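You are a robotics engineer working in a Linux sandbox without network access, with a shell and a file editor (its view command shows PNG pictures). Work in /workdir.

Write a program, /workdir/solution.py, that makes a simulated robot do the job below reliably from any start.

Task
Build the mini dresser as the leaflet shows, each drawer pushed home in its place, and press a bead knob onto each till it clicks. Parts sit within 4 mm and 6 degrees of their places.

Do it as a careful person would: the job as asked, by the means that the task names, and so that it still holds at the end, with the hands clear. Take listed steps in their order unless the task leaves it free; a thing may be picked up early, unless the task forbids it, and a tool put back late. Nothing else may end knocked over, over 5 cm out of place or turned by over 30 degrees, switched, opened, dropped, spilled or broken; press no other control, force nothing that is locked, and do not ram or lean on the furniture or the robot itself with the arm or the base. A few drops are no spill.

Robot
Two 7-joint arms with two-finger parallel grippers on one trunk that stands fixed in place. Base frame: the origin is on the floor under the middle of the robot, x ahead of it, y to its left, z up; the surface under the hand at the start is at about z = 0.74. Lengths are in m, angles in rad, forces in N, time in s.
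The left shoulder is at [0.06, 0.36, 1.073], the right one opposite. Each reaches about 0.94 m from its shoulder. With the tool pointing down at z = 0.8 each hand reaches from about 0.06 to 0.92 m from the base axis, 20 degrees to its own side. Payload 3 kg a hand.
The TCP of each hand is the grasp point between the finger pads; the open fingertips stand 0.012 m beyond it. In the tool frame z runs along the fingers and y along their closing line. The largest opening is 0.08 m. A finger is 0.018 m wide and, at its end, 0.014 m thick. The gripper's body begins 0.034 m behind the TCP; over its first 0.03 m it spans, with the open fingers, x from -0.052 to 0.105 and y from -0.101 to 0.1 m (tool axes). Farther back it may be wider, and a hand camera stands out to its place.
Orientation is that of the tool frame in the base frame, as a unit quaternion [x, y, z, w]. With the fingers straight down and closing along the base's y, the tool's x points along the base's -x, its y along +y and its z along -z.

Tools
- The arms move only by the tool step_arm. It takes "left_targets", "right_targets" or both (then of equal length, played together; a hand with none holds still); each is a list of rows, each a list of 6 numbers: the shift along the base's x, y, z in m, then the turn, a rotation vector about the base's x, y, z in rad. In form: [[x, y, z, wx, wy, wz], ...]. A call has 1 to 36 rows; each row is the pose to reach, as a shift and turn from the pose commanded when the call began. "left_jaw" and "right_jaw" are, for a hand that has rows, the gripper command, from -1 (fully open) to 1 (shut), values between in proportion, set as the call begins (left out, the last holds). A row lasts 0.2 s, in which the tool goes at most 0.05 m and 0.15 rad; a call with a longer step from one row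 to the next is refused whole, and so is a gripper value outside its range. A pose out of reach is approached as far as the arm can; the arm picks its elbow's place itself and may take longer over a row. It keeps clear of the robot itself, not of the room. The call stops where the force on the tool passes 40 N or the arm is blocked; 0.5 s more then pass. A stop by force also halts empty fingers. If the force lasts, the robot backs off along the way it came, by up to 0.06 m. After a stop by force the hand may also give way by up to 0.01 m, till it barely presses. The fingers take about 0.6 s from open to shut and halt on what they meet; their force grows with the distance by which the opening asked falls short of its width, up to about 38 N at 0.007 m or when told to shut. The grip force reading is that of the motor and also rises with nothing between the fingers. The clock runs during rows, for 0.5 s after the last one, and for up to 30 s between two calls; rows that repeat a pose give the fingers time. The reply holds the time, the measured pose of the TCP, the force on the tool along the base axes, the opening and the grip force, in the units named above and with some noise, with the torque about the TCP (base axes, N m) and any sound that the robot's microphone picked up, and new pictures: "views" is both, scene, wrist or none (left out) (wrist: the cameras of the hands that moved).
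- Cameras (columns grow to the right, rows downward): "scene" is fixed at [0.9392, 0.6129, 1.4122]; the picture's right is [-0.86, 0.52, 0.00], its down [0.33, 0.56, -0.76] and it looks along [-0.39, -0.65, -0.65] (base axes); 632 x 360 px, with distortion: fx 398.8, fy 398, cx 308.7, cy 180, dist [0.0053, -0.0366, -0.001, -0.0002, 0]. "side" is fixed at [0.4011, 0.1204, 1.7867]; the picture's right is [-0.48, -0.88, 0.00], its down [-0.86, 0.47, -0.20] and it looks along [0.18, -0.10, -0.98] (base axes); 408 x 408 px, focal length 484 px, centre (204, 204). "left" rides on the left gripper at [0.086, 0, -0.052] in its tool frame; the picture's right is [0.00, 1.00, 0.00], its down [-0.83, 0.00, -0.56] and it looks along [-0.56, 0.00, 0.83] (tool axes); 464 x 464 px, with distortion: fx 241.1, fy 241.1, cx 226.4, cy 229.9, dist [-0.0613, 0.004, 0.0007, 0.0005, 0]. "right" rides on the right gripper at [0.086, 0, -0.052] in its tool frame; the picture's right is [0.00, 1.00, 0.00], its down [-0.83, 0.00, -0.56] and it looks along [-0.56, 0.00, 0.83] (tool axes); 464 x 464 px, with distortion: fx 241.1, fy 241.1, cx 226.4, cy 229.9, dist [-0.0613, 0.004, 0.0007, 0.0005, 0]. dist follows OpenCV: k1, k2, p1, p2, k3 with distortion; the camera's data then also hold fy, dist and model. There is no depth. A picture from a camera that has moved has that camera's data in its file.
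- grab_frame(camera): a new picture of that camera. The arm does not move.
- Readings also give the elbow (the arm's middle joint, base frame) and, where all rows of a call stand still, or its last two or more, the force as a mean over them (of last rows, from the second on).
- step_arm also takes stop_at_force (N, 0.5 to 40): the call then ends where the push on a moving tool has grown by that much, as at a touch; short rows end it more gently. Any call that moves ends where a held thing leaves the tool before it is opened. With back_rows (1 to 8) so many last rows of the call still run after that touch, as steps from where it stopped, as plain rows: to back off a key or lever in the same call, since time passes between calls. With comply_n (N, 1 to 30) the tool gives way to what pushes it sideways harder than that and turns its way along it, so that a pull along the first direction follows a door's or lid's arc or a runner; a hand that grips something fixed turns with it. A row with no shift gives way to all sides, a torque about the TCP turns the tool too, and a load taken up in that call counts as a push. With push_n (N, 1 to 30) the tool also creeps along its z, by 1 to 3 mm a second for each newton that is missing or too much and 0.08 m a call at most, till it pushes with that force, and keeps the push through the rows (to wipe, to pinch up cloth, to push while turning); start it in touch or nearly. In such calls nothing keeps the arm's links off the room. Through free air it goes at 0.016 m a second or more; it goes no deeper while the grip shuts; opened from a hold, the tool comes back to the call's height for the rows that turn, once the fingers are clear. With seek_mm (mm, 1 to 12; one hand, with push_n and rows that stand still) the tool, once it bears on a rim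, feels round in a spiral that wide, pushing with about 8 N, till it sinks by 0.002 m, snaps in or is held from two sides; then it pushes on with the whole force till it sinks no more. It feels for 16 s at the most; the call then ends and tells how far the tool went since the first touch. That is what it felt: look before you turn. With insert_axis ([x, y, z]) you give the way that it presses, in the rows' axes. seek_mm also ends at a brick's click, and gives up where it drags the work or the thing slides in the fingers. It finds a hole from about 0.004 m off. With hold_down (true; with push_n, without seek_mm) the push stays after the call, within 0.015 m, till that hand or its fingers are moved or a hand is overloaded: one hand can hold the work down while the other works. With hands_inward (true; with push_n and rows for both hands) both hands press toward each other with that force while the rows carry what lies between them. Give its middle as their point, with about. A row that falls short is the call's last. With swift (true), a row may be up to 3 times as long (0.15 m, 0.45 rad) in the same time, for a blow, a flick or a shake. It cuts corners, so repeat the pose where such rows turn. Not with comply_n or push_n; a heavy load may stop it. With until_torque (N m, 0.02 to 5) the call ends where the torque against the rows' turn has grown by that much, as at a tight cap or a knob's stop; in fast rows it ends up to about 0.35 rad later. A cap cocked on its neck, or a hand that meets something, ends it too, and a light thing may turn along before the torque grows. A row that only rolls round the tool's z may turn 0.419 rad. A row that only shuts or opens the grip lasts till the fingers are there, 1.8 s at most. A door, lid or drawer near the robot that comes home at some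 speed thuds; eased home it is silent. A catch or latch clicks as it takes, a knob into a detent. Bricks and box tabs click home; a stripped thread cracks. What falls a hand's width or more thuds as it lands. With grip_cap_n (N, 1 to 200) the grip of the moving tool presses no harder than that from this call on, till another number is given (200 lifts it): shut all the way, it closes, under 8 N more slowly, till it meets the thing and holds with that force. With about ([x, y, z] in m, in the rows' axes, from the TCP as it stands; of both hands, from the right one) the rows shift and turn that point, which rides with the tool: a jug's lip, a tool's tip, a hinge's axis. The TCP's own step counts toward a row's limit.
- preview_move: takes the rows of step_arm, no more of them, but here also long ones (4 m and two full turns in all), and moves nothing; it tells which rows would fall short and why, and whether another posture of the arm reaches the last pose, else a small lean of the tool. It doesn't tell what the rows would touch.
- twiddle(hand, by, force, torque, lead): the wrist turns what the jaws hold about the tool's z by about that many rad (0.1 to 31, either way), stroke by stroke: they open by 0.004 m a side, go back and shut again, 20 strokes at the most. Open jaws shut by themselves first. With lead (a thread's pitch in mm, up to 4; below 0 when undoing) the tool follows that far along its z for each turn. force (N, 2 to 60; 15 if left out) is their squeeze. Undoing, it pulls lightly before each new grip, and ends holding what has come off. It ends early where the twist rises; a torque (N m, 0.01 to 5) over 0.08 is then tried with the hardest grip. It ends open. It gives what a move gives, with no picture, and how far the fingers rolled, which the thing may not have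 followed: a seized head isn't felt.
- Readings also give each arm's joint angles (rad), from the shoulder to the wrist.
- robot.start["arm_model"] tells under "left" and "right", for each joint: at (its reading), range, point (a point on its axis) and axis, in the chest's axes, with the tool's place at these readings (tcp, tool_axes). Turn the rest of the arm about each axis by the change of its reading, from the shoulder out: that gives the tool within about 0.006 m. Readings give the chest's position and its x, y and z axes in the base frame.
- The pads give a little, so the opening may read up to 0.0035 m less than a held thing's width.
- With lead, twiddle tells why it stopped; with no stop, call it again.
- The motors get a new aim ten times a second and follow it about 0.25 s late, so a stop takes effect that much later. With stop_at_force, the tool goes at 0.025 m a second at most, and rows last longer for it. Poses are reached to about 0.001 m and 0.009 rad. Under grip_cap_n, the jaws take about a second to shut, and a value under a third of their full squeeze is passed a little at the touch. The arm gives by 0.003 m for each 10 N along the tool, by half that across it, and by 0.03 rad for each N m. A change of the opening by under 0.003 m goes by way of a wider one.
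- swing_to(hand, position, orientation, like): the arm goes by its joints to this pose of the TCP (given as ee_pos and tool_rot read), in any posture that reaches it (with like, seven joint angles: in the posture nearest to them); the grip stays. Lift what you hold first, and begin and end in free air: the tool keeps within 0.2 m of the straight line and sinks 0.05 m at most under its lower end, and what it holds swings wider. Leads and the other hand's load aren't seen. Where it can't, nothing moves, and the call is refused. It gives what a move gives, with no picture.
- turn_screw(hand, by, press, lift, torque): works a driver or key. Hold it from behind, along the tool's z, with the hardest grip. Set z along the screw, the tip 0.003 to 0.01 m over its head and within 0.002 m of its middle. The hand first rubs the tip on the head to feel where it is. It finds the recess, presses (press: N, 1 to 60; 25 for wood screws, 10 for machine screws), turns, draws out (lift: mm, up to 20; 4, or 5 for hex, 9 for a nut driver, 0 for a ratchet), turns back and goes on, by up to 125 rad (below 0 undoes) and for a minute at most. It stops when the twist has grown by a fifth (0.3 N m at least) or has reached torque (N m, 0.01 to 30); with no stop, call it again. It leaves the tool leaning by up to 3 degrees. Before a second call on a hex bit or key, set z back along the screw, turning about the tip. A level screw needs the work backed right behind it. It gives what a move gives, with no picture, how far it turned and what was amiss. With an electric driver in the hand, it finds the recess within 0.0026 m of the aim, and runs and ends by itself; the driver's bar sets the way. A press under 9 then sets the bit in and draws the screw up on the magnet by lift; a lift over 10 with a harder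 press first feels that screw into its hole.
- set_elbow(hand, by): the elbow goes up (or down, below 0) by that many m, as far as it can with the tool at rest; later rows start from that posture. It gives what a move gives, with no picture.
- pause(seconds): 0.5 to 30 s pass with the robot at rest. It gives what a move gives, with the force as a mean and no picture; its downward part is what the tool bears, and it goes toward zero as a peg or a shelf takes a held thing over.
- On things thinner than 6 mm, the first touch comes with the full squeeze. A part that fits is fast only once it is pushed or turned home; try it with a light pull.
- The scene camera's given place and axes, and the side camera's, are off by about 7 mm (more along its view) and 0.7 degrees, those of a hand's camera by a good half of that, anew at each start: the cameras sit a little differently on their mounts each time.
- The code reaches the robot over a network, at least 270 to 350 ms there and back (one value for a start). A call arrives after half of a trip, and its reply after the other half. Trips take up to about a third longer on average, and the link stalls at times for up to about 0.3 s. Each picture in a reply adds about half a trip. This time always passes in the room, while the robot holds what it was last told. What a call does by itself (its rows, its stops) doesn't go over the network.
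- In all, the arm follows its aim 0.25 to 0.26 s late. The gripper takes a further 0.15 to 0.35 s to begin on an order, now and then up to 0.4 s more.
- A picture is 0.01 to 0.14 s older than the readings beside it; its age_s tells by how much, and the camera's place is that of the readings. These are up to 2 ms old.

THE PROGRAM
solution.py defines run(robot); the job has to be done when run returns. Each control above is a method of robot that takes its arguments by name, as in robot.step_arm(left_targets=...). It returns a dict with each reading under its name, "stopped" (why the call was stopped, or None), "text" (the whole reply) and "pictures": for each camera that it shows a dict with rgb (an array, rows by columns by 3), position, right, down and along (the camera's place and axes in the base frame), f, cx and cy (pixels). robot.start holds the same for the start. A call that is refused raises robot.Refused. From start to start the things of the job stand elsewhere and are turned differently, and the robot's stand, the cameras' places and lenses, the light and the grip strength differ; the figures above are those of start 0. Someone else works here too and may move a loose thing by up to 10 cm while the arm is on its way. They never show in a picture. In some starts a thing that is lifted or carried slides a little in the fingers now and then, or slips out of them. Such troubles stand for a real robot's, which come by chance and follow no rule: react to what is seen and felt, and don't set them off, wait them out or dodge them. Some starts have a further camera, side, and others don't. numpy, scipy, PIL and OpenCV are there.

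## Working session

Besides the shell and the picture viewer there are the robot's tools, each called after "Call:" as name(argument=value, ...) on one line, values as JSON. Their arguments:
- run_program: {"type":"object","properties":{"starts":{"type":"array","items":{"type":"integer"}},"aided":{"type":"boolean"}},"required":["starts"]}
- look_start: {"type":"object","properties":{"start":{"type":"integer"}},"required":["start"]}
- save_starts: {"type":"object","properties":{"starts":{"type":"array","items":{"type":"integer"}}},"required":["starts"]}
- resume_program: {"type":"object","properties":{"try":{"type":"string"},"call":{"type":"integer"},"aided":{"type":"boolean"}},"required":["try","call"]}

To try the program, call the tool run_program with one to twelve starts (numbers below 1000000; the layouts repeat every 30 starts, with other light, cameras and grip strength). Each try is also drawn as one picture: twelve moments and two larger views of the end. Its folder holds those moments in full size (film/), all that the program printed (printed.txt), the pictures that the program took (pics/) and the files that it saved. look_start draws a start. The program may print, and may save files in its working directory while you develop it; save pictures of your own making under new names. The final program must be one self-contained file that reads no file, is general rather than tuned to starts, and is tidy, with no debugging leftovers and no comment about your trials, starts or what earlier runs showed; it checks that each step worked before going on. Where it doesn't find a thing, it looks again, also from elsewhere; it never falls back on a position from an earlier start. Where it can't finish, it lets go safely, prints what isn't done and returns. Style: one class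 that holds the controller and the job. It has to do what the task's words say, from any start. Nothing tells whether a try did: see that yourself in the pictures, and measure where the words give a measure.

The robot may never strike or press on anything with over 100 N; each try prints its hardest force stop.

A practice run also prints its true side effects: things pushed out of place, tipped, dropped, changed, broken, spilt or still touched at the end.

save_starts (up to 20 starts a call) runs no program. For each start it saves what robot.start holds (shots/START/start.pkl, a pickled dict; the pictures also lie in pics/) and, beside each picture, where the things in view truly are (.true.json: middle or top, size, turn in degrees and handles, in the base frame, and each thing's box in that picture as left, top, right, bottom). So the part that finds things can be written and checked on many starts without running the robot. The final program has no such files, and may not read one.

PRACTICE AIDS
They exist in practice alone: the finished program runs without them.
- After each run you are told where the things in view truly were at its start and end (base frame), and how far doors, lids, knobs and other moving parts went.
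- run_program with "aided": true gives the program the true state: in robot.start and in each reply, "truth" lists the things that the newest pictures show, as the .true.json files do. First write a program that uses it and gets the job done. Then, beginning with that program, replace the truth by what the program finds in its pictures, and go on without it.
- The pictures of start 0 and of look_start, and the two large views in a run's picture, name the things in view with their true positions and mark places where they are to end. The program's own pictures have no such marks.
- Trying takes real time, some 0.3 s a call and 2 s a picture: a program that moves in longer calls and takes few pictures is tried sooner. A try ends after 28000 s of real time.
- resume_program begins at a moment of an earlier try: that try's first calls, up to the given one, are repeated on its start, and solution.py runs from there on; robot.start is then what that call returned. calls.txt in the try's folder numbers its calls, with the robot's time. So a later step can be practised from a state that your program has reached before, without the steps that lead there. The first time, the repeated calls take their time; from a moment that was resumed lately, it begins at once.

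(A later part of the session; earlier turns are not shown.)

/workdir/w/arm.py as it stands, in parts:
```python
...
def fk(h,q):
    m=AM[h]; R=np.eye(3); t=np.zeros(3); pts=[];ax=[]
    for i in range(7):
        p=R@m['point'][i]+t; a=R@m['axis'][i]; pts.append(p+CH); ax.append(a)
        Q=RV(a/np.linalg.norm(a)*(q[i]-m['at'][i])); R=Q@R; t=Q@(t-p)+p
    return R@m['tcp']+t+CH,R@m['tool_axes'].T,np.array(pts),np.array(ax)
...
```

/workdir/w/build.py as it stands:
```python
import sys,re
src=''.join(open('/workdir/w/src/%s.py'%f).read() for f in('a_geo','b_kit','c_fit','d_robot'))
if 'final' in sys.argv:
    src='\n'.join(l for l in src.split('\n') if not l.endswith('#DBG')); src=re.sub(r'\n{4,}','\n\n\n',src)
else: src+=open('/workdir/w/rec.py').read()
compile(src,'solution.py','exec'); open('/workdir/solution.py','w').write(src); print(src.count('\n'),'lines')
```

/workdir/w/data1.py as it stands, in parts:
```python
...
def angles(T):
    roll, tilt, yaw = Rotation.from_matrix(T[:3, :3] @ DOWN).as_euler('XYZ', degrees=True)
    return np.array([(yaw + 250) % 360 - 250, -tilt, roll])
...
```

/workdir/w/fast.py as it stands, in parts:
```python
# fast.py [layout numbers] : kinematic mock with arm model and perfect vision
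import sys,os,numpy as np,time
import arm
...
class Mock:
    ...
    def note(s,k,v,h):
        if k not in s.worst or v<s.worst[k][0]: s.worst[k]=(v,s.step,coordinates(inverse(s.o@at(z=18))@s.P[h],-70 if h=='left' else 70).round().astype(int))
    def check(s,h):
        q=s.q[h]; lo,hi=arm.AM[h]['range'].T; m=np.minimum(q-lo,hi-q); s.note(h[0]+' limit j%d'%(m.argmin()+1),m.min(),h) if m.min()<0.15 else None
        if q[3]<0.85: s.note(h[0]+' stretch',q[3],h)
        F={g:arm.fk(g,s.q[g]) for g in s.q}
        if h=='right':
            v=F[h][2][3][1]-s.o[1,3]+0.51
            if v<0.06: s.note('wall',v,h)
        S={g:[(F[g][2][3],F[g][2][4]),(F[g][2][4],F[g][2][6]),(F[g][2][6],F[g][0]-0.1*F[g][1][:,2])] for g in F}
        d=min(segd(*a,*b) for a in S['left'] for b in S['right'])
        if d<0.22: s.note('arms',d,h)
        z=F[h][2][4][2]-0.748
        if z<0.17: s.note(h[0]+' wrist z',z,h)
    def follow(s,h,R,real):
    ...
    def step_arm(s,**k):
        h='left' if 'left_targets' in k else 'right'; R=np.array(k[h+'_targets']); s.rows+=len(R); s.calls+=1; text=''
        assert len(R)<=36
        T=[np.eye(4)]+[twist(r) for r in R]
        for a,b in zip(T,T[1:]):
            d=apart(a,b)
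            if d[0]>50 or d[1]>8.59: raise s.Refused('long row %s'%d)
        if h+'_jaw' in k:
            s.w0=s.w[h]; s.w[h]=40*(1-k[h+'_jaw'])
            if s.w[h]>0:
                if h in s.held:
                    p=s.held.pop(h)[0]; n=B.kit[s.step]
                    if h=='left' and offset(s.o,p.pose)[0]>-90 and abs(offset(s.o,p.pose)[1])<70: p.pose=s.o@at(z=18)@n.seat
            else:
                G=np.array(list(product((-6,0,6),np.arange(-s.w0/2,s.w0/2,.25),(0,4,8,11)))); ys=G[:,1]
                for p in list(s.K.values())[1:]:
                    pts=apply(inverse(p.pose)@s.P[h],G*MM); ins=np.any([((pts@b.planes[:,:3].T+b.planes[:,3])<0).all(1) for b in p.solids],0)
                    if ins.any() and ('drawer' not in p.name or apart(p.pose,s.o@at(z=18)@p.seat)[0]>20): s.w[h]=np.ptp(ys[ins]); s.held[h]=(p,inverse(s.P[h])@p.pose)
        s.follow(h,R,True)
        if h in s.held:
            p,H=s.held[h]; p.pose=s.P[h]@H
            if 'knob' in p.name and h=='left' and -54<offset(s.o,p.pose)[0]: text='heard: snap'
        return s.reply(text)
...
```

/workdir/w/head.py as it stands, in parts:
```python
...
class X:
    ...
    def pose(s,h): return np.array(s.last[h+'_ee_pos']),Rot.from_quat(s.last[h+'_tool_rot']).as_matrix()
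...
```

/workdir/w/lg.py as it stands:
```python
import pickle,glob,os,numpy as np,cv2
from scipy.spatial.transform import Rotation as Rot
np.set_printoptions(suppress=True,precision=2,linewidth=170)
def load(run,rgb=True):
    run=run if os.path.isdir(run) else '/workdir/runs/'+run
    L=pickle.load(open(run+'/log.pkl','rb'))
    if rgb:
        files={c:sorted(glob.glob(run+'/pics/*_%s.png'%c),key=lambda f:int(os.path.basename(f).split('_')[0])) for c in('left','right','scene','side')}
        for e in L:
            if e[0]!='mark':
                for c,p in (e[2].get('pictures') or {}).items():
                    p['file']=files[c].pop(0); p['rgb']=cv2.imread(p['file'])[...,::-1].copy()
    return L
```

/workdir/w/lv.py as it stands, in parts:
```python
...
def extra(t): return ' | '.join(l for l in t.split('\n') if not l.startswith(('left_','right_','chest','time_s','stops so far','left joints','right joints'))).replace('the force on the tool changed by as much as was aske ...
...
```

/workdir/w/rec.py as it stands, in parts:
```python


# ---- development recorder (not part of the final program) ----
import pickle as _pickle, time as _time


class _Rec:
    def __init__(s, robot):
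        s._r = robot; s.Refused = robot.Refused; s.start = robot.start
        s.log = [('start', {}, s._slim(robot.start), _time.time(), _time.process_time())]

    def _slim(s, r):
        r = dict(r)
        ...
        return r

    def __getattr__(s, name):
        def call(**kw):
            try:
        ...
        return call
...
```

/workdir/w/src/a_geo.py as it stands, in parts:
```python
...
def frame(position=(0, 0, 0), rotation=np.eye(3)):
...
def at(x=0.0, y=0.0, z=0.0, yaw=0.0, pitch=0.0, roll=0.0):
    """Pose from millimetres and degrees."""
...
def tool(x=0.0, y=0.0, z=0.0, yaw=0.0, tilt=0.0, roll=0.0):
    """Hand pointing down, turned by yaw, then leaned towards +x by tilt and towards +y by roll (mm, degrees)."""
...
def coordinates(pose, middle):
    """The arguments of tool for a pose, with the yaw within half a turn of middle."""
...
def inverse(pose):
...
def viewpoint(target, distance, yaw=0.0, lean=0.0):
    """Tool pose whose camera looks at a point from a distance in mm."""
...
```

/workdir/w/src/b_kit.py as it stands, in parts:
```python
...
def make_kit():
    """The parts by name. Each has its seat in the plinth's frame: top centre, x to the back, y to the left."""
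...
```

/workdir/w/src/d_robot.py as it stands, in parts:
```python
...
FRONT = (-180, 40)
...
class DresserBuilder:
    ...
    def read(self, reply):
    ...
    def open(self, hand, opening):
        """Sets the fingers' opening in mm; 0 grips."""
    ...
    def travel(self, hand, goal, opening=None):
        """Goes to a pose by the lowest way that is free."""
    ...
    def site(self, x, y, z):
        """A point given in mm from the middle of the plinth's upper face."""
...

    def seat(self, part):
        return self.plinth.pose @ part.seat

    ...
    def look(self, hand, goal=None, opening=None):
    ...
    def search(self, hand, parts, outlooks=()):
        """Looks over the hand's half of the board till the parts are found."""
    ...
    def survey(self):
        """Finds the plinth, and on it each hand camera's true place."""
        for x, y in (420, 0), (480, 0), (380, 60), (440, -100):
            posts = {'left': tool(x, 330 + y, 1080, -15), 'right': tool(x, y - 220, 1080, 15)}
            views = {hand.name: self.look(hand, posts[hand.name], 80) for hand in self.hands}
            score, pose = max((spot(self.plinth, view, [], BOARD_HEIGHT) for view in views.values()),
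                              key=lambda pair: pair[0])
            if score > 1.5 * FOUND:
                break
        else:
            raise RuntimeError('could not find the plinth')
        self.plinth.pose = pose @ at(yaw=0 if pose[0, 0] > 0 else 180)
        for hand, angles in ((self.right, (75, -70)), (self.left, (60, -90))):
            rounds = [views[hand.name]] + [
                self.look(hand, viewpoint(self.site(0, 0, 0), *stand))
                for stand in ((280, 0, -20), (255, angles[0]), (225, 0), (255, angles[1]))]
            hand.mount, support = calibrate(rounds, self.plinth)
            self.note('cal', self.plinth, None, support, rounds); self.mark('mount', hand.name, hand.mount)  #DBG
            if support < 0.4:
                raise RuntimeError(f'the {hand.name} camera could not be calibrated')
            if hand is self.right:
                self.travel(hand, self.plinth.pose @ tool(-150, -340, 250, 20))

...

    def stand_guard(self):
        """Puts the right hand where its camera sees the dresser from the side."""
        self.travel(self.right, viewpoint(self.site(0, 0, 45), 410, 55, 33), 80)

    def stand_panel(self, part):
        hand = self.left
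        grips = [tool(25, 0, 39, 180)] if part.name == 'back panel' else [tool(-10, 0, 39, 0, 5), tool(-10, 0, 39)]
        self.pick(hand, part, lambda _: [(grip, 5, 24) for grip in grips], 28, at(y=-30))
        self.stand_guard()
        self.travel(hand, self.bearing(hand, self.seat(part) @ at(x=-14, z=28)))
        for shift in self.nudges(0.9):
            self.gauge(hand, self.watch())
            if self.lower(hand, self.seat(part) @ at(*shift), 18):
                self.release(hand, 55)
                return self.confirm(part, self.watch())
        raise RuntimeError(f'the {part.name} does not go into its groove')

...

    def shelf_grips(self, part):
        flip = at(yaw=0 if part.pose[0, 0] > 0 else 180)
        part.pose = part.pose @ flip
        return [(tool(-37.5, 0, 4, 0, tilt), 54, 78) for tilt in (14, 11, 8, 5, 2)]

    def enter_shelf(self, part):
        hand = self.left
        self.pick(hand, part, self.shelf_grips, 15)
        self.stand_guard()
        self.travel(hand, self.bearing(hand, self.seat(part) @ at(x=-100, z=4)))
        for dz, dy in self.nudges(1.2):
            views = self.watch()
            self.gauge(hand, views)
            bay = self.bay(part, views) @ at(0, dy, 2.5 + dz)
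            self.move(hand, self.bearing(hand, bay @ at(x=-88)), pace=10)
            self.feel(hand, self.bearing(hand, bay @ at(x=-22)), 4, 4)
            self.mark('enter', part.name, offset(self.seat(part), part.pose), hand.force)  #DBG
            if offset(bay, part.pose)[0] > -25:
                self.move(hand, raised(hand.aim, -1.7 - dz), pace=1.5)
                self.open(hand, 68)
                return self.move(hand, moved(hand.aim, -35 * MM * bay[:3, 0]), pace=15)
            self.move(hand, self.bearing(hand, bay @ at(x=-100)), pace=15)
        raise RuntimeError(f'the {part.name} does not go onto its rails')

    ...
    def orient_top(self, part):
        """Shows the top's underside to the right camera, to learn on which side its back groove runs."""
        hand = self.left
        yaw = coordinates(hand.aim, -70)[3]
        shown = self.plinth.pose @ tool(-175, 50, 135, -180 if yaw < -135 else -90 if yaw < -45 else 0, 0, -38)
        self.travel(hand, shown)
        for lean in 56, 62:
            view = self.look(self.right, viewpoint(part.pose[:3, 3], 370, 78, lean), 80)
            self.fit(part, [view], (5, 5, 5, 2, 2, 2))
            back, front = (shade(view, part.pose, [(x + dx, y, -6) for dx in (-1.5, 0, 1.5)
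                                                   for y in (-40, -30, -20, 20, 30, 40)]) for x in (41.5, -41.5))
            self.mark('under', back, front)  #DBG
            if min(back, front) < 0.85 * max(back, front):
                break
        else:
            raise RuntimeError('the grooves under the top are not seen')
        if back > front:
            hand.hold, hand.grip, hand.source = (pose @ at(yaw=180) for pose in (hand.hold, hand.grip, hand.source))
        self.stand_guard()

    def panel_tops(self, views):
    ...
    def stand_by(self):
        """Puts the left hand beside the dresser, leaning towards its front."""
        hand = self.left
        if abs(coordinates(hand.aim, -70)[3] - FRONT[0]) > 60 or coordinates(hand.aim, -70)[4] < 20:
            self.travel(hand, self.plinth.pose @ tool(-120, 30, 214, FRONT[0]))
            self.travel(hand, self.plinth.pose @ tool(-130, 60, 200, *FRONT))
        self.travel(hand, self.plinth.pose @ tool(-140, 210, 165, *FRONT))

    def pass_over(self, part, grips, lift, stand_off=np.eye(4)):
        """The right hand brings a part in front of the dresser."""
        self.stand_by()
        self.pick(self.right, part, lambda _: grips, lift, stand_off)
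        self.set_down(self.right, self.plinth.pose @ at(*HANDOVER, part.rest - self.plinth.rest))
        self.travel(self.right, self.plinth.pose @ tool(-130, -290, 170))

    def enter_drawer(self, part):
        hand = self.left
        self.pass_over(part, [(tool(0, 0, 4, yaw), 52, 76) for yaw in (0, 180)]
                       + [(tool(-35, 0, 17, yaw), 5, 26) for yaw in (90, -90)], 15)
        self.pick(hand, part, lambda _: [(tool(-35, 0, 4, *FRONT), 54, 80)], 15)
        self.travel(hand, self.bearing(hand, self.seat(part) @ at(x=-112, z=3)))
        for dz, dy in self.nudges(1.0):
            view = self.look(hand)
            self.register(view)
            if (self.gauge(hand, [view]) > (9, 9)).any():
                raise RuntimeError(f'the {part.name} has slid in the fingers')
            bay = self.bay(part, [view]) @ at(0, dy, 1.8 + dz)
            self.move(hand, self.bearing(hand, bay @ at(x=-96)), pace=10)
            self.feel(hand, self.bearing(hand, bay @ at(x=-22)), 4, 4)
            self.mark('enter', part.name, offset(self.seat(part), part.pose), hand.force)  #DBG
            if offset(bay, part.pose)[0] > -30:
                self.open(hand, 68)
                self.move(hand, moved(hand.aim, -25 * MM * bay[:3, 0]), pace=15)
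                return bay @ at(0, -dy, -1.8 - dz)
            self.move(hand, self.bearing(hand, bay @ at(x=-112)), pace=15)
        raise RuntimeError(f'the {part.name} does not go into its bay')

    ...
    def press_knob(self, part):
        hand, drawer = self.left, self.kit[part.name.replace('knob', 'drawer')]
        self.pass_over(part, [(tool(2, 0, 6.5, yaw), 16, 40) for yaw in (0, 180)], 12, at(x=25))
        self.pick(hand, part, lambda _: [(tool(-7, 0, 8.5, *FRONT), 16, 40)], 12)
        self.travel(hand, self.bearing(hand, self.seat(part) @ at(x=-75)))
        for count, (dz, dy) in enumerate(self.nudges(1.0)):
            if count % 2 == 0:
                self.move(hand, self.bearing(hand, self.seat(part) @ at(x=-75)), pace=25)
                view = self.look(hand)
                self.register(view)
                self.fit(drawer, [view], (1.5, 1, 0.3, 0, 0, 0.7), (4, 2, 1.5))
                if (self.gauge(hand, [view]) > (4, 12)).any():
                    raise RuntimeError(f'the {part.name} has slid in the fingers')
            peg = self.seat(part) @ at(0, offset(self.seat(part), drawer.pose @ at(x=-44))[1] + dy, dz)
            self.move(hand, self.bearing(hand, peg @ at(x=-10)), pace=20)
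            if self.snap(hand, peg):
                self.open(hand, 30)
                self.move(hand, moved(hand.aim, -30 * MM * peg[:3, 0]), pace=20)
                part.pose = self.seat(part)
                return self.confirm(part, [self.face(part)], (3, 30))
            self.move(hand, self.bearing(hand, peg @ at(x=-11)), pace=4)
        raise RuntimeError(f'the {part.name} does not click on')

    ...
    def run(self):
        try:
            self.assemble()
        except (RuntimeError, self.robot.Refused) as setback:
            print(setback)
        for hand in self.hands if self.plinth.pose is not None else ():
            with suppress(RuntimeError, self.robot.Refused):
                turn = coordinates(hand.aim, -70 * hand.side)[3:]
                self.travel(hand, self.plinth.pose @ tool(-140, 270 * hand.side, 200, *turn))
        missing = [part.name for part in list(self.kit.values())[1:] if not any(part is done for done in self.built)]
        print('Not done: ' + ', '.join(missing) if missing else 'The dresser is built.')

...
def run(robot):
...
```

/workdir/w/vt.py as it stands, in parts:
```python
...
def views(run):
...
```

View /workdir/w/a.png

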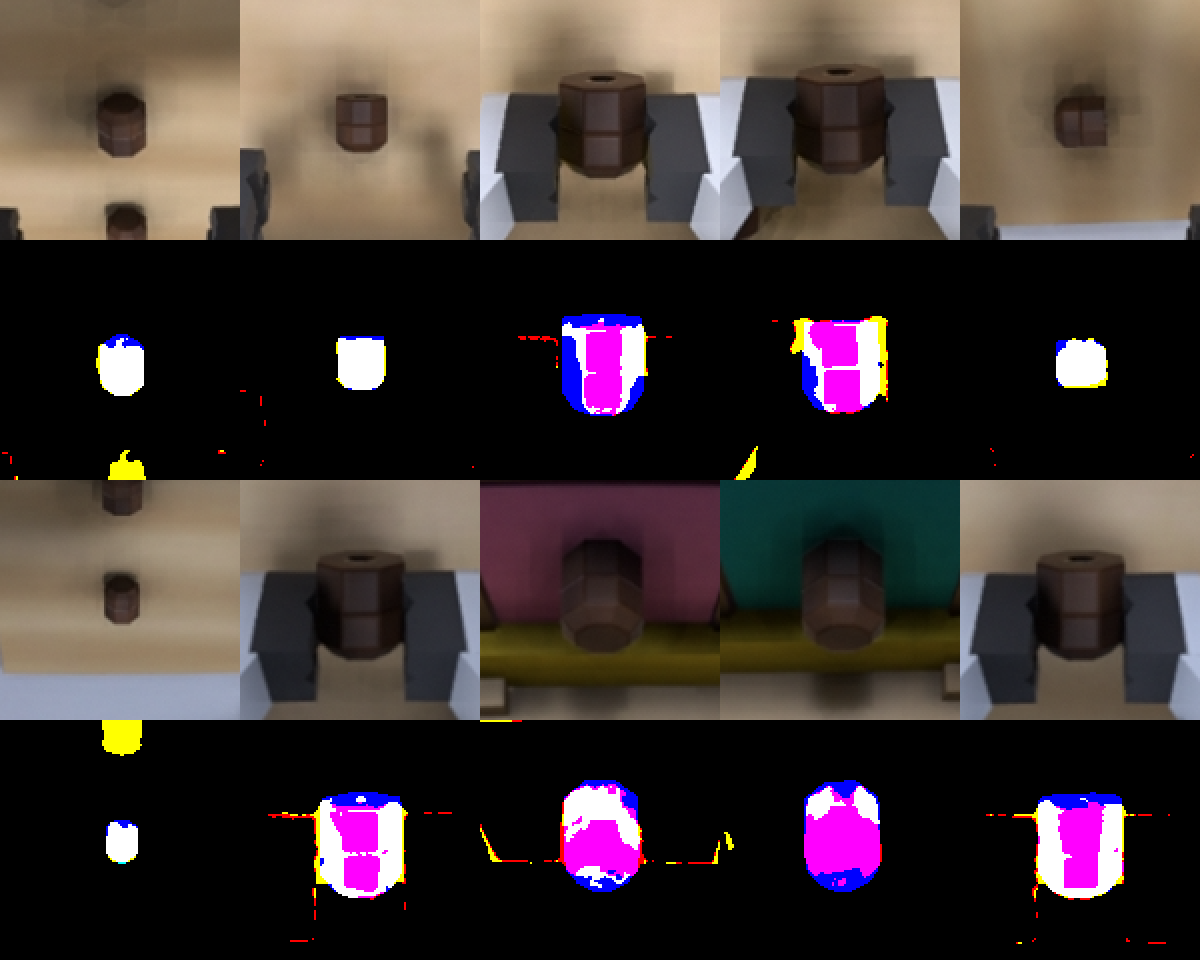

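```bash
cd /workdir/w && python - <<'E'
from lv import *
for run in('013_start63','013_start73'):
    L=load(run,False); K=make_kit(); last=None
    for e in L:
        if e[0]=='step_arm': last=e[2]
        if e[0]=='mark':
            a=e[2]
            if a[0] in('fit','cal') and a[1]=='plinth': P=a[3]
            if a[0]=='sway' and 'drawer' in a[1]: print('sway',np.array(a[2]))
            if a[0]=='home':
                T=frame(last['left_ee_pos'],Rot.from_quat(last['left_tool_rot']).as_matrix()); t=[t for t in last.get('truth',[])]
                R=tool(0,0,0,-180,40)[:3,:3]
                print(run[-2:],a[1],R@a[2][:3],a[3],a[4],'TOUCH' in extra(last['text']))
E
python lv.py 013_start63 'panel|shelf' | cut -c1-130 | head -50
```

```text
sway [-0.0 0.7]
63 pink drawer [-1.0 0.5 0.8] [-1.7 -1.8 0.0] 3.5999999999999996 False
sway [-0.0 -0.3]
63 teal drawer [-0.8 -0.1 -0.3] [-0.3 -0.2 0.8] 3.7 False
sway [0.6 0.4]
63 orange drawer [-4.3 -0.9 0.3] [1.4 0.4 0.4] 3.7 True
63 orange drawer [-6.9 0.1 0.3] [0.2 1.1 0.9] 3.7 True
63 orange drawer [-2.8 -0.7 -0.0] [0.1 0.2 0.7] 3.7 True
63 orange drawer [-4.1 0.9 0.3] [0.4 -0.1 1.5] 3.7 True
63 orange drawer [-0.8 -1.4 0.3] [0.7 0.0 0.3] 3.2 False
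sway [0.6 -0.9]
63 blue drawer [-6.2 -0.2 0.3] [-0.7 -0.5 0.0] 3.7 True
63 blue drawer [-6.7 0.5 -0.2] [-0.9 -0.3 0.7] 3.7 True
63 blue drawer [0.3 -1.2 0.0] [-0.4 -0.3 0.4] 3.7 False
sway [0.1 0.2]
73 pink drawer [-6.3 -0.5 -0.3] [-0.3 0.3 0.1] 3.0999999999999996 True
73 pink drawer [-0.6 0.4 0.1] [-0.6 0.7 0.7] 3.0999999999999996 False
sway [-0.8 -0.2]
73 teal drawer [-0.6 -0.1 -0.3] [0.3 0.1 -0.2] 3.3 False
sway [-0.5 0.2]
73 orange drawer [-0.9 -0.1 -0.1] [-0.9 0.4 0.2] 3.0 False
sway [-0.7 0.1]
73 blue drawer [-0.3 -0.1 -0.4] [0.3 0.6 -0.4] 3.0999999999999996 False
sway [-0.7 0.1]
73 blue drawer [-1.0 -0.1 0.3] [-1.1 0.2 -0.4] 0.2 False
#25 step back panel 0
   slid back panel [0.5 0.4 0.1 -0.1 -0.3 0.0]
   lower back panel [-0.5 -0.6 0.3 0.1 -0.2 -0.0] [-0.4 0.2 -0.5]
#42 step right panel 0
   slid right panel [-2.8 -0.4 1.0 0.1 1.7 0.1]
   lower right panel [0.2 -1.0 -1.0 -0.1 -0.1 -0.1] [-0.6 0.3 0.0]
#59 step middle panel 0
   slid middle panel [-0.8 -0.4 1.2 0.0 1.0 0.0]
   lower middle panel [-0.2 0.2 0.1 0.2 -0.1 -0.2] [0.3 0.7 3.5]
#76 step left panel 0
   slid left panel [-0.5 -0.5 0.8 -0.0 0.4 0.0]
   lower left panel [-0.1 0.9 -0.6 0.2 -0.2 0.1] [1.0 -0.6 3.2]
#93 step right shelf 0
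   slid right shelf [0.4 -0.0 -0.4 0.1 0.5 0.8]
   sway right shelf [0.1 -0.9]
   enter right shelf [-22.2 0.6 3.0 -0.0 -0.1 0.1] [0.0 0.4 0.1]
#115 step left shelf 0
   slid left shelf [1.6 -0.2 -0.4 -0.0 0.0 0.5]
   sway left shelf [-0.1 0.7]
   enter left shelf [-21.5 1.3 2.0 0.1 -0.2 0.2] [0.4 -0.2 0.7]
```

```bash
cd /workdir/w && cat > t11.py <<'E'
from lg import *
import sys
# list parts whose true place changed while far from both hands
for run in sorted(glob.glob('/workdir/runs/%s*'%sys.argv[1])):
    try: L=load(run,False)
    except Exception: continue
    T0=None; seen=set(); out=[]
    for e in L:
        if e[0]=='mark' or not e[2].get('truth') or not e[2].get('pictures'): continue
        if T0 is None:
            w=[t for t in e[2]['truth'] if t['name']=='wide panel'][0]; O=np.array(w['centre'])+[.065,-.19,0]; O[2]=.748
            T0={'panel':[(25,140),(25,190),(25,240),(-65,190)],'shelf':[(-110,335),(15,335)],'drawer':[(8,-155),(8,-245),(-117,-155),(-117,-245)],'knob':[(x,-335) for x in(-153.5,-93.5,-33.5,26.5)]}
        for t in e[2]['truth']:
            k=t['name'].split()[-1]; c=(np.array(t['centre'])-O)*1e3
            if k=='top' and 'top' not in T0: T0['top']=[c[:2]]
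            if k in T0 and np.linalg.norm(np.array(T0[k])-c[:2],axis=1).min()>8 and abs(c[1])>70 and c[2]<{'panel':60,'shelf':14,'drawer':24,'knob':10,'top':15}[k]:
                key=(k,round(c[0]/10),round(c[1]/10))
                if key not in seen: seen.add(key); out.append('%s %s y%d t%d'%(k,c.round().astype(int),t['yaw'],t['tilt']))
    print(run[-11:],out)
E
python t11.py 01[123]
```

```text
/011_start0 ['panel [-82 425  57] y0 t0', 'panel [-82 378  57] y0 t0', 'panel [-82 331  57] y-180 t0', 'shelf [-92 523  11] y-90 t0', 'shelf [-217  523   11] y-90 t0', 'knob [ -80 -147    8] y-90 t90', 'knob [-140 -147    8] y-90 t90', 'knob [-200 -147    8] y-90 t90', 'knob [-260 -147    8] y-90 t90', 'drawer [-268  188   21] y-90 t90', 'knob [-266  188    8] y-90 t90', 'knob [-228  214    8] y-80 t0', 'knob [-176  160    8] y-89 t90']
/011_start1 ['panel [-82 426  57] y0 t0', 'panel [-82 379  57] y0 t0', 'panel [-82 332  57] y-180 t0', 'shelf [-92 524  11] y-90 t0', 'shelf [-217  524   11] y-90 t0', 'knob [ -80 -146    8] y-90 t90', 'knob [-140 -146    8] y-90 t90', 'knob [-200 -146    8] y-90 t90', 'knob [-260 -146    8] y-90 t90', 'drawer [-267  188   21] y-90 t90', 'knob [-267  190    8] y-90 t90', 'knob [-265  188    8] y-90 t90', 'knob [-267  213    8] y50 t90', 'knob [-267  215    8] y50 t90', 'knob [-263  210    8] y42 t90']
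/011_start2 ['panel [-81 426  57] y0 t0', 'panel [-81 379  57] y0 t0', 'panel [-81 332  57] y-180 t0', 'shelf [-91 524  11] y-90 t0', 'shelf [-216  524   11] y-90 t0', 'knob [ -79 -146    8] y-90 t90', 'knob [-139 -146    8] y-90 t90', 'knob [-199 -146    8] y-90 t90', 'knob [-259 -146    8] y-90 t90', 'drawer [-264  188   21] y-90 t90', 'drawer [-267  189   21] y-90 t90', 'drawer [-230  220   21] y-89 t90', 'drawer [-229  230   21] y-97 t90', 'knob [-265  198    8] y-38 t90', 'drawer [-230  235   21] y-94 t90', 'knob [-256  162    8] y108 t90', 'drawer [-152  216   21] y-89 t90', 'knob [  19 -155    8] y-86 t90', 'knob [ -41 -159    8] y-86 t90', 'knob [-177  140    8] y112 t90', 'knob [-189  176    8] y-33 t90']
/011_start3 ['panel [-82 425  57] y0 t0', 'panel [-82 378  57] y0 t0', 'panel [-82 331  57] y-180 t0', 'shelf [-92 523  11] y-90 t0', 'shelf [-217  523   11] y-90 t0', 'knob [ -81 -147    8] y-90 t90', 'knob [-141 -147    8] y-90 t90', 'knob [-201 -147    8] y-90 t90', 'knob [-261 -147    8] y-90 t90', 'drawer [-265  188   21] y-90 t90', 'knob [-267  188    8] y-90 t90', 'knob [-195  239    8] y75 t90']
/011_start4 ['panel [-82 426  57] y0 t0', 'panel [-82 379  57] y0 t0', 'panel [-82 332  57] y-180 t0', 'shelf [-92 524  11] y-90 t0', 'shelf [-217  524   11] y-90 t0', 'knob [ -80 -146    8] y-90 t90', 'knob [-140 -146    8] y-90 t90', 'knob [-200 -146    8] y-90 t90', 'knob [-260 -146    8] y-90 t90', 'drawer [-265  189   21] y-90 t90', 'drawer [-266  186   21] y-90 t90', 'knob [-269  187    8] y-90 t90', 'knob [ -67 -146    8] y-91 t90', 'knob [-127 -144    8] y-91 t90', 'knob [-187 -143    8] y-91 t90', 'knob [-205  205    8] y-8 t90', 'knob [-256  188    8] y-87 t90', 'knob [-228  182    8] y131 t90', 'knob [-253  188    8] y-92 t90', 'knob [ -67 -145    8]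 y-91 t90', 'knob [-245  191    8] y-97 t90', 'knob [-156  159    8] y-94 t180']
/011_start6 ['panel [-81 426  57] y0 t0', 'panel [-81 379  57] y0 t0', 'panel [-81 332  57] y-180 t0', 'shelf [-91 524  11] y-90 t0', 'shelf [-216  524   11] y-90 t0', 'knob [ -80 -146    8] y-90 t90', 'knob [-140 -146    8] y-90 t90', 'knob [-200 -146    8] y-90 t90', 'knob [-260 -146    8] y-90 t90', 'drawer [-265  187   21] y-90 t90', 'drawer [-260  189   21] y-84 t90', 'knob [ -78 -119    8] y-90 t90', 'knob [-138 -112    8] y134 t90', 'knob [-198 -120    8] y-90 t90', 'knob [-258 -127    8] y-90 t90', 'knob [ -55 -117    8] y-89 t90', 'knob [-115 -111    8] y135 t90', 'knob [-175 -120    8] y-89 t90', 'knob [-235 -128    8] y-89 t90', 'drawer [-257  220   21] y-97 t90', 'drawer [-281  328   21] y-90 t90', 'drawer [-241  155   21] y-70 t90', 'drawer [-229  123   21] y-47 t90', 'drawer [-194   97   21] y-79 t90']
012_start32 []
012_start33 []
012_start35 []
012_start37 []
012_start40 []
012_start43 []
012_start46 []
012_start49 []
012_start51 []
012_start52 []
012_start56 []
012_start57 []
013_start60 ['drawer [-169   81   21] y-91 t90', 'drawer [  18 -278   21] y-55 t90']
013_start62 []
013_start63 []
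013_start65 []
013_start73 []
013_start81 []
```

```bash
cd /workdir/w && python lv.py 013_start60 'teal|orange|blue' -a -f | cut -c1-150 | grep -v "^  #.* l r1 " | head -70
```

```text
#205 step teal drawer 0
  #208 402s r r18 [-26.8 -155.2 86.0 90.3 -0.1 -0.2] F [0.9 0.5 0.5] w26.2  
   fit teal drawer 0.74 v[61] at [7.8 -154.3 4.4 0.4 0.9 0.9] err [0.2 0.8 -0.1]
  #210 404s r r1 [-27.2 -154.4 67.0 90.8 -0.9 0.4] F [-0.3 0.6 -0.4] w26.2  
  #211 407s r r10 [-27.0 -155.3 21.1 90.8 -1.1 0.4] F [0.4 -0.4 0.0] w26.2  
  #212 409s r r2 [-26.8 -155.4 21.4 90.7 -1.1 0.4] F [0.7 -0.5 -0.5] w5.0  
  #213 410s r r2 [-27.0 -154.4 37.3 90.8 -1.1 0.4] F [0.1 0.0 -0.1] w5.0  
  #214 414s r r16 [-197.1 -0.8 38.1 89.8 0.1 -0.2] F [-0.1 0.6 -0.5] w0.0  
   setback teal drawer the teal drawer slipped out of the fingers
#214 step teal drawer 1
   setback teal drawer the left arm was stopped
#215 step orange drawer 0
  #218 422s r r17 [-117.2 -155.5 72.1 -0.1 -0.0 -0.0] F [0.5 0.1 -0.2] w75.7  
   fit orange drawer 0.69 v[62] at [-116.4 -155.8 4.1 0.1 0.7 0.5] err [1.0 -0.4 -0.5]
  #220 423s r r1 [-115.4 -154.8 52.5 0.6 -0.7 -0.0] F [0.1 -1.0 0.2] w75.7  
  #221 427s r r10 [-117.4 -156.0 8.2 0.6 -0.7 -0.0] F [0.0 -0.3 -0.5] w75.7  
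  #222 429s r r2 [-117.4 -155.9 8.2 0.6 -0.7 -0.0] F [0.0 -0.3 -0.1] w51.2  
  #223 430s r r2 [-117.8 -156.3 23.3 0.6 -0.7 -0.0] F [-0.4 1.4 -0.2] w51.2  
  #224 432s r r6 [-161.0 1.3 29.0 -0.2 -0.0 -0.0] F [-0.4 0.5 0.1] w51.2  
  #225 435s r r6 [-160.0 0.2 13.5 -0.2 -0.0 -0.0] F [0.5 -0.8 1.6] w51.2 stopped in row 6 (right hand): TOUCH 
  #226 436s r r2 [-160.1 0.2 13.7 -0.2 -0.0 0.1] F [-0.1 -0.2 1.4] w76.1  
  #227 438s r r4 [-159.7 0.1 62.3 -0.2 -0.0 -0.0] F [-0.5 0.6 -0.2] w76.1  
  #228 441s r r11 [-130.1 -292.2 169.5 -0.2 -0.0 0.1] F [0.7 0.0 -0.6] w76.1  
  #230 444s l r8 [-195.1 -1.0 78.7 -179.9 39.9 0.1] F [-0.5 0.1 0.0] w79.9  
   fit orange drawer 0.71 v[63] at [-158.7 0.2 3.2 0.3 -0.6 -0.3] err [1.2 -0.2 -1.3]
  #233 448s l r10 [-193.2 0.3 34.1 -180.5 40.3 0.1] F [0.6 0.1 1.8] w79.9 stopped in row 6 (left hand): TOUCH 
  #234 450s l r2 [-193.2 0.4 34.1 -180.7 40.3 -0.1] F [1.2 -1.5 1.2] w79.9  
  #235 451s l r3 [-193.7 -0.0 93.0 -180.5 40.5 -0.3] F [-0.3 -0.2 -1.0] w79.9  
   setback orange drawer the fingers did not close on the orange drawer
#235 step orange drawer 1
  #236 454s l r8 [-139.5 210.5 163.7 -180.0 40.1 -0.2] F [0.3 0.6 0.3] w79.9  
  #238 457s r r11 [-160.0 -1.0 69.6 -0.5 0.5 0.3] F [-0.1 -0.1 -0.4] w76.1  
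   fit orange drawer 0.71 v[64] at [-159.5 -0.3 4.7 0.1 1.0 -0.2] err [0.4 -0.7 0.1]
  #240 459s r r1 [-159.1 0.5 54.9 -0.1 -0.6 -0.0] F [0.5 -0.3 0.1] w76.1  
  #241 462s r r10 [-158.4 0.8 13.9 -0.1 -0.6 -0.0] F [-0.6 -0.8 0.4] w76.1 stopped in row 10 (right hand): TOUCH 
  #242 464s r r2 [-158.9 0.4 13.8 -0.1 -0.6 -0.0] F [-1.2 0.1 -0.2] w76.1  
  #243 465s r r3 [-158.7 1.2 72.8 -0.1 -0.6 -0.0] F [1.1 0.2 0.0] w76.1  
   setback orange drawer the fingers did not close on the orange drawer
#243 step blue drawer 0
  #246 471s r r16 [9.1 -243.5 71.6 0.1 -0.1 -0.0] F [-0.7 -0.8 0.2] w76.1  
   fit blue drawer 0.70 v[65] at [8.6 -245.5 4.6 -0.2 0.9 0.0] err [0.8 -0.4 0.1]
  #248 473s r r1 [10.3 -244.3 53.4 0.1 -0.8 -0.2] F [0.4 1.1 0.2] w76.1  
  #249 476s r r10 [8.5 -246.2 8.3 0.1 -0.8 -0.2] F [0.0 0.4 -0.9] w76.1  
  #250 478s r r2 [8.5 -246.0 8.6 0.1 -0.9 -0.2] F [-0.1 0.1 -0.4] w51.6  
  #251 480s r r2 [7.9 -245.9 23.6 0.1 -0.9 -0.2] F [-0.7 0.3 0.5] w51.6  
  #252 485s r r18 [-158.6 0.2 47.5 0.3 -0.3 -0.0] F [-0.4 1.2 1.3] w51.4 stopped in row 18 (right hand): the force on the tool passed its limit at 40 
   setback blue drawer the right arm was stopped
  #253 488s r r13 [8.8 -244.5 32.1 -0.1 -1.0 -0.2] F [0.1 0.3 -0.2] w51.4  
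  #254 490s r r6 [8.5 -246.7 13.3 -0.1 -1.1 -0.2] F [0.9 0.2 0.1] w51.4  
  #255 492s r r5 [8.8 -246.6 11.8 -0.1 -1.0 -0.2] F [0.1 0.2 0.3] w51.4 stopped in row 3 (right hand): TOUCH 
  #256 494s r r2 [8.8 -246.6 11.8 -0.1 -1.0 -0.2] F [0.8 -0.7 -0.2] w76.4  
  #257 495s r r4 [8.5 -246.4 62.3 -0.1 -1.0 -0.2] F [-0.3 0.5 0.1] w76.4  
#257 step blue drawer 1
  #260 498s r r1 [7.0 -247.5 76.1 -0.1 -1.1 -0.2] F [0.2 0.4 0.1] w76.4  
   fit blue drawer 0.71 v[66] at [6.0 -247.1 4.7 -0.3 1.0 0.1] err [0.1 -0.0 0.2]
  #262 500s r r1 [5.5 -247.4 53.7 -0.1 -1.0 -0.2] F [-0.4 0.4 0.1] w76.4  
  #263 503s r r10 [5.5 -247.0 9.2 -0.1 -1.0 -0.2] F [-0.7 -0.9 0.1] w76.4  
  #264 505s r r2 [5.5 -247.0 9.3 -0.1 -1.0 -0.2] F [-0.1 -0.3 -0.2] w51.4  
  #265 506s r r2 [5.1 -247.5 23.2 -0.1 -1.1 -0.2] F [0.1 0.6 0.4] w51.4  
  #266 511s r r18 [-156.3 1.7 47.0 0.4 -0.1 0.1] F [-0.3 -0.1 2.5] w51.3 stopped in row 18 (right hand): the force on the tool passed its limit at 40 
   setback blue drawer the right arm was stopped
  #267 515s r r16 [7.0 -246.2 45.5 0.2 0.7 -0.5] F [-11.6 0.1 29.1] w51.3  
  #268 517s r r6 [7.7 -246.8 44.9 0.1 0.2 -0.6] F [0.0 -0.5 4.0] w51.6 stopped in row 2 (right hand): TOUCH 
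  #269 519s r r2 [8.0 -246.5 44.8 -0.1 0.3 -0.6] F [0.3 -0.4 1.4] w76.3  
  #270 520s r r4 [5.9 -244.8 92.7 -0.1 -0.8 -0.5] F [-0.2 0.9 0.0] w76.3  
  #272 523s r r4 [-63.0 -334.8 97.3 0.4 -10.1 0.2] F [-0.1 -0.6 -0.7] w80.2  
  #274 525s l r3 [-139.7 269.9 197.6 -180.0 40.1 -0.2] F [0.1 -0.1 0.0] w79.9  
  #275 527s r r5 [-140.3 -269.5 200.2 0.4 -10.0 -0.1] F [0.0 0.0 0.0] w80.2  
```

```bash
cd /workdir/w && cp -r src src_013 && python - <<'E'
import re
def sub(f,a,b,n=1):
    s=open('src/'+f).read(); assert s.count(a)>=1,a; open('src/'+f,'w').write(s.replace(a,b) if n==0 else s.replace(a,b,n))
d='d_robot.py'
sub(d,"""            posts = {'left': tool(x, 330 + y, 1080, -15), 'right': tool(x, y - 220, 1080, 15)}""","""            posts = {'left': tool(x, 330 + y, 1080, -15), 'right': tool(x + 30, y - 280, 1070, 28)}""")
sub(d,"""        for hand, angles in ((self.right, (75, -70)), (self.left, (60, -90))):
            rounds = [views[hand.name]] + [
                self.look(hand, viewpoint(self.site(0, 0, 0), *stand))
                for stand in ((280, 0, -20), (255, angles[0]), (225, 0), (255, angles[1]))]
""","""        lean = -20 if self.suited(0, 1) < 0.5 else 15
        for hand in self.right, self.left:
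            rounds = [views[hand.name]] + [
                self.look(hand, viewpoint(self.site(0, 0, 0), distance, yaw * hand.side, tilt))
                for distance, yaw, tilt in ((270, 0, lean), (255, 45, 0), (225, 0, 0), (255, -90, 0))]
""")
sub(d,"""                self.travel(hand, self.plinth.pose @ tool(-150, -340, 250, 20))""","""                self.park()""")
sub(d,"""    def seat(self, part):""","""    def suited(self, near, far):
        \"\"\"A value between those that suit a plinth near to the robot and one far from it.\"\"\"
        return np.interp(self.plinth.pose[0, 3], (0.54, 0.7), (near, far))

    def seat(self, part):""")
sub(d,"""    def stand_guard(self):
        \"\"\"Puts the right hand where its camera sees the dresser from the side.\"\"\"
        self.travel(self.right, viewpoint(self.site(0, 0, 45), 410, 55, 33), 80)
""","""    def park(self):
        self.travel(self.right, self.plinth.pose @ tool(self.suited(-40, -130), -300, 190))

    def stand_guard(self):
        \"\"\"Puts the right hand where its camera sees the dresser from the side.\"\"\"
        self.travel(self.right, viewpoint(self.site(0, 0, 45), 410, self.suited(72, 55), self.suited(27, 33)), 80)
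""")
sub(d,"""        grips = [tool(25, 0, 39, 180)] if part.name == 'back panel' else [tool(-10, 0, 39, 0, 5), tool(-10, 0, 39)]
""","""        grips = ([tool(self.suited(25, 42), 0, 39, 180, self.suited(0, -10))] if part.name == 'back panel'
                 else [tool(-12, 0, 39, 0, tilt) for tilt in (self.suited(6, 14), 0)])
""")
sub(d,"""78) for tilt in (14, 11, 8, 5, 2)]""","""78) for tilt in steepest - np.arange(3) * 3]""")
sub(d,"""        part.pose = part.pose @ flip
""","""        part.pose = part.pose @ flip
        steepest = np.interp(part.pose[0, 3], (0.42, 0.5), (10, 14))
""")
sub(d,"""        shown = self.plinth.pose @ tool(-175, 50, 135, -180 if yaw < -135 else -90 if yaw < -45 else 0, 0, -38)
        self.travel(hand, shown)
        for lean in 56, 62:
            view = self.look(self.right, viewpoint(part.pose[:3, 3], 370, 78, lean), 80)
""","""        self.stand_guard()
        for lean in 40, 52:
            self.travel(hand, self.plinth.pose @ tool(-70, 10, 230, np.clip(90 * round(yaw / 90), -180, 0), 0, -lean))
            view = self.look(self.right)
""")
sub(d,"""hand.source))
        self.stand_guard()
""","""hand.source))
""")
sub(d,"tool(-140, 210, 165, *FRONT))","tool(self.suited(-40, -110), 270, 130, *FRONT))")
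sub(d,"        self.travel(self.right, self.plinth.pose @ tool(-130, -290, 170))\n","        self.park()\n")
sub(d,"""                self.travel(hand, self.plinth.pose @ tool(-140, 270 * hand.side, 200, *turn))""","""                self.travel(hand, self.plinth.pose @ tool(self.suited(-40, -110), 280 * hand.side, 190, *turn))""")
E
python build.py; time python fast.py 5 21 30 8
```

```text
1199 lines
== 5 ((535, 95), (-150, 164, 87))
left shelf: the left shelf lies where it cannot be gripped
left shelf: the left shelf lies where it cannot be gripped
Not done: left shelf, top, pink drawer, teal drawer, orange drawer, blue drawer, pink knob, teal knob, orange knob, blue knob
  calls 74 rows 511 pics 38 swings 0
   l SHORT -48.266 right shelf [-98 -30  54   0  22   0]
   l jump -1.212 right shelf [-147  335   63    0   10    0]
   l limit j1 0.000 right shelf [-146  253   55    0   10    0]
   l limit j4 0.007 right shelf [-147  335  116    0   10    0]
   l limit j6 0.000 left shelf [-80  86 116   0  22   0]
   wall 0.049 survey [ -85 -375  304   28    0    0]
== 21 ((735, -55), (-184, 206, -103))
The dresser is built.
  calls 333 rows 1915 pics 83 swings 0
   l stretch 0.775 back panel [ 42  28 110 -90   0 -10]
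== 30 ((535, -55), (-190, 30, 10))
The dresser is built.
  calls 332 rows 1927 pics 83 swings 0
   l limit j4 0.015 right shelf [-147  335  116    0   10    0]
   l limit j7 0.000 right shelf [-147  335   -1    0   10    0]
   r limit j4 0.010 pink knob [-176 -335   62    0    0    0]
== 8 ((735, 95), (-151, 93, -87))
The dresser is built.
  calls 333 rows 1910 pics 83 swings 0
   l limit j5 0.096 blue knob [-110  270  130 -180   40    0]
   r stretch 0.480 survey [-40  40 159 -45   0   0]
   wall 0.049 survey [-285 -375  304   28    0    0]
real	0m52.562s
user	0m52.331s
sys	0m0.188s
```

```bash
cd /workdir/w && python - <<'E'
s=open('fast.py').read()
s=s.replace("        s.follow(h,R,True)\n","        s.follow(h,R,True)\n        if os.environ.get('T') and re.search(os.environ['T'],h[0]+' '+s.step): print('     ',s.step,h[0],len(R),coordinates(inverse(s.o@at(z=18))@s.P[h],-70 if h=='left' else 70).round().astype(int),s.q[h],'elb',arm.fk(h,s.q[h])[2][3])\n").replace("import sys,os","import re,sys,os")
open('fast.py','w').write(s)
E
T='l (left panel|right shelf)' python fast.py 5 | head -24; python - <<'E'
from lg import *
for run in('012_start35','012_start37'):
    L=load(run,False)
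    for e in L:
        if e[0]=='step_arm' and 'left_targets' in e[1] and e[2].get('left_ee_pos',[1])[0]<0.4 and e[2]['left_ee_pos'][1]>0.4: print(run,e[2]['left_ee_pos'],e[2]['left_joint angles'])
E
```

```text
== 5 ((535, 95), (-150, 164, 87))
      left panel l 8 [ 13 210 143   0   6   0] [ 0.26  0.07 -0.14  2.5  -0.01  0.47  0.12] elb [0.16 0.35 1.38]
      left panel l 2 [ 13 240 123   0   6   0] [ 0.22  0.11 -0.16  2.51  0.03  0.42  0.03] elb [0.18 0.35 1.38]
      left panel l 10 [ 13 240  78   0   6   0] [ 0.2   0.23 -0.14  2.51  0.08  0.3  -0.  ] elb [0.21 0.34 1.36]
      left panel l 2 [ 13 240  78   0   6   0] [ 0.2   0.23 -0.14  2.51  0.08  0.3  -0.  ] elb [0.21 0.34 1.36]
      left panel l 4 [ 13 240 106   0   6   0] [ 0.22  0.16 -0.16  2.51  0.05  0.37  0.02] elb [0.19 0.34 1.37]
      left panel l 7 [-31  60 110   0   6   0] [ 0.49  0.15 -0.05  2.5  -0.09  0.4   0.52] elb [0.18 0.3  1.37]
      left panel l 2 [-17  60 100   0   6   0] [ 0.48  0.2  -0.06  2.46 -0.09  0.39  0.5 ] elb [0.19 0.3  1.37]
      left panel l 10 [-17  60  80   0   6   0] [ 0.48  0.25 -0.06  2.46 -0.09  0.34  0.51] elb [0.2  0.29 1.36]
      left panel l 2 [-17  60  80   0   6   0] [ 0.48  0.25 -0.06  2.46 -0.09  0.34  0.51] elb [0.2  0.29 1.36]
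      left panel l 4 [-17  60 135   0   6   0] [ 0.48  0.11 -0.05  2.46 -0.08  0.48  0.5 ] elb [0.17 0.31 1.38]
      right shelf l 14 [-147  335   63    0   10    0] [ 1.5  -0.04 -1.71  3.01  0.12 -0.05 -0.33] elb [0.14 0.39 1.39]
      right shelf l 1 [-147  335   43    0   10    0] [ 2.42 -0.13 -2.59  2.99  0.25 -0.14 -0.44] elb [0.17 0.4  1.38]
      right shelf l 10 [-147  335   -2    0   10    0] [ 2.58 -0.36 -2.75  2.93  0.33 -0.32 -0.53] elb [0.23 0.43 1.34]
      right shelf l 2 [-147  335   -2    0   10    0] [ 2.58 -0.36 -2.75  2.93  0.33 -0.32 -0.53] elb [0.23 0.43 1.34]
      right shelf l 2 [-147  335   13    0   10    0] [ 2.56 -0.29 -2.72  2.95  0.32 -0.26 -0.51] elb [0.21 0.42 1.35]
      right shelf l 15 [-141  -30   55    0   10    0] [ 2.86 -0.63 -1.96  2.44  1.79 -0.58 -1.19] elb [0.28 0.35 1.31]
      right shelf l 2 [-129  -30   53    0   10    0] [ 2.86 -0.65 -1.98  2.41  1.79 -0.58 -1.22] elb [0.29 0.35 1.31]
      right shelf l 17 [-63 -30  53   0  10   0] [ 2.86 -0.72 -2.07  2.25  1.82 -0.58 -1.4 ] elb [0.31 0.36 1.28]
      right shelf l 2 [-63 -30  51   0  10   0] [ 2.86 -0.73 -2.07  2.25  1.81 -0.58 -1.4 ] elb [0.31 0.36 1.28]
      right shelf l 2 [-63 -30  51   0  10   0] [ 2.86 -0.73 -2.07  2.25  1.81 -0.58 -1.4 ] elb [0.31 0.36 1.28]
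      right shelf l 4 [-98 -30  51   0  10   0] [ 2.86 -0.69 -2.03  2.34  1.79 -0.58 -1.3 ] elb [0.3  0.35 1.29]
      right shelf l 3 [-98 -30  54   0  22   0] [ 2.86 -0.59 -2.01  2.48  1.49 -0.58 -0.96] elb [0.28 0.34 1.32]
      right shelf l 8 [-63 -30  54   0  22   0] [ 2.86 -0.65 -2.05  2.39  1.49 -0.58 -1.06] elb [0.29 0.35 1.3 ]
```

```bash
cd /workdir/w && python - <<'E'
s=open('fast.py').read()
s=s.replace("        if h=='right':\n            v=","        x,_,pts,ax=F[h]; sv=np.linalg.svd(np.r_[np.cross(ax,x-pts).T,ax.T*.3])[1][-1]\n        if sv<0.04: s.note(h[0]+' sing '+s.step.split()[-1],sv,h)\n        if abs(q[2])>1.0: s.note(h[0]+' q3',-abs(q[2]),h)\n        if h=='right':\n            v=")
open('fast.py','w').write(s)
def sub(f,a,b,n=1):
    s=open('src/'+f).read(); assert s.count(a)>=1,a; open('src/'+f,'w').write(s.replace(a,b) if n==0 else s.replace(a,b,n))
d='d_robot.py'
s=open('src/'+d).read()
a=s.index("    def shelf_grips"); b=s.index("    def enter_shelf")
s=s[:a]+'''    def shelf_grips(self, part):
        """Grips at one end; a shelf is the same both ways round, and one close to the robot is taken by its far end."""
        part.pose = part.pose @ at(yaw=0 if (part.pose[0, 0] > 0) == (part.pose[0, 3] > 0.49) else 180)
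        return [(tool(-37.5, 0, 4, 0, tilt), 54, 78) for tilt in (14, 11, 8)]

'''+s[b:]
open('src/'+d,'w').write(s)
sub(d,"[(tool(0, 0, 4, yaw), 52, 76) for yaw in (0, 180)]","[(tool(0, 0, 4, yaw, self.suited(-14, 0)), 52, 76) for yaw in (0, 180)]")
sub(d,"[(tool(2, 0, 6.5, yaw), 16, 40) for yaw in (0, 180)], 12, at(x=25)","[(tool(2, 0, 6.5, yaw, self.suited(-14, 0)), 16, 40) for yaw in (0, 180)], 12, at(x=30)")
E
python build.py; time python fast.py 5 21 30 8 2 4 26
```

```text
1198 lines
== 5 ((535, 95), (-150, 164, 87))
right shelf: the right shelf does not stay in one place
right shelf: the right shelf does not stay in one place
Not done: right shelf, left shelf, top, pink drawer, teal drawer, orange drawer, blue drawer, pink knob, teal knob, orange knob, blue knob
  calls 69 rows 461 pics 43 swings 0
   wall 0.049 survey [ -85 -375  304   28    0    0]
== 21 ((735, -55), (-184, 206, -103))
The dresser is built.
  calls 333 rows 1915 pics 83 swings 0
   l sing panel 0.037 back panel [ 42  28 110 -90   0 -10]
   l stretch 0.775 back panel [ 42  28 110 -90   0 -10]
== 30 ((535, -55), (-190, 30, 10))
right shelf: the right shelf does not stay in one place
right shelf: the right shelf does not stay in one place
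Not done: right shelf, left shelf, top, pink drawer, teal drawer, orange drawer, blue drawer, pink knob, teal knob, orange knob, blue knob
  calls 69 rows 462 pics 43 swings 0
== 8 ((735, 95), (-151, 93, -87))
The dresser is built.
  calls 333 rows 1910 pics 83 swings 0
   l limit j5 0.096 blue knob [-110  270  130 -180   40    0]
   l sing knob 0.022 blue knob [-111  274  188 -180   40    0]
   l sing top 0.031 top [-120  165  165 -180   40    0]
   r sing survey 0.002 survey [-40  40 159 -45   0   0]
   r stretch 0.480 survey [-40  40 159 -45   0   0]
   wall 0.049 survey [-285 -375  304   28    0    0]
== 2 ((535, 45), (-197, 80, 87))
right shelf: the right shelf does not stay in one place
right shelf: the right shelf does not stay in one place
Not done: right shelf, left shelf, top, pink drawer, teal drawer, orange drawer, blue drawer, pink knob, teal knob, orange knob, blue knob
  calls 69 rows 461 pics 43 swings 0
== 4 ((585, 95), (-170, -20, -162))
right shelf: the right shelf does not stay in one place
right shelf: the right shelf does not stay in one place
Not done: right shelf, left shelf, top, pink drawer, teal drawer, orange drawer, blue drawer, pink knob, teal knob, orange knob, blue knob
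  calls 69 rows 467 pics 43 swings 0
   wall 0.049 survey [-135 -375  304   28    0    0]
== 26 ((585, -55), (-172, 124, 12))
right shelf: the right shelf does not stay in one place
right shelf: the right shelf does not stay in one place
Not done: right shelf, left shelf, top, pink drawer, teal drawer, orange drawer, blue drawer, pink knob, teal knob, orange knob, blue knob
  calls 69 rows 467 pics 43 swings 0
real	1m26.851s
user	1m25.290s
sys	0m0.152s
```

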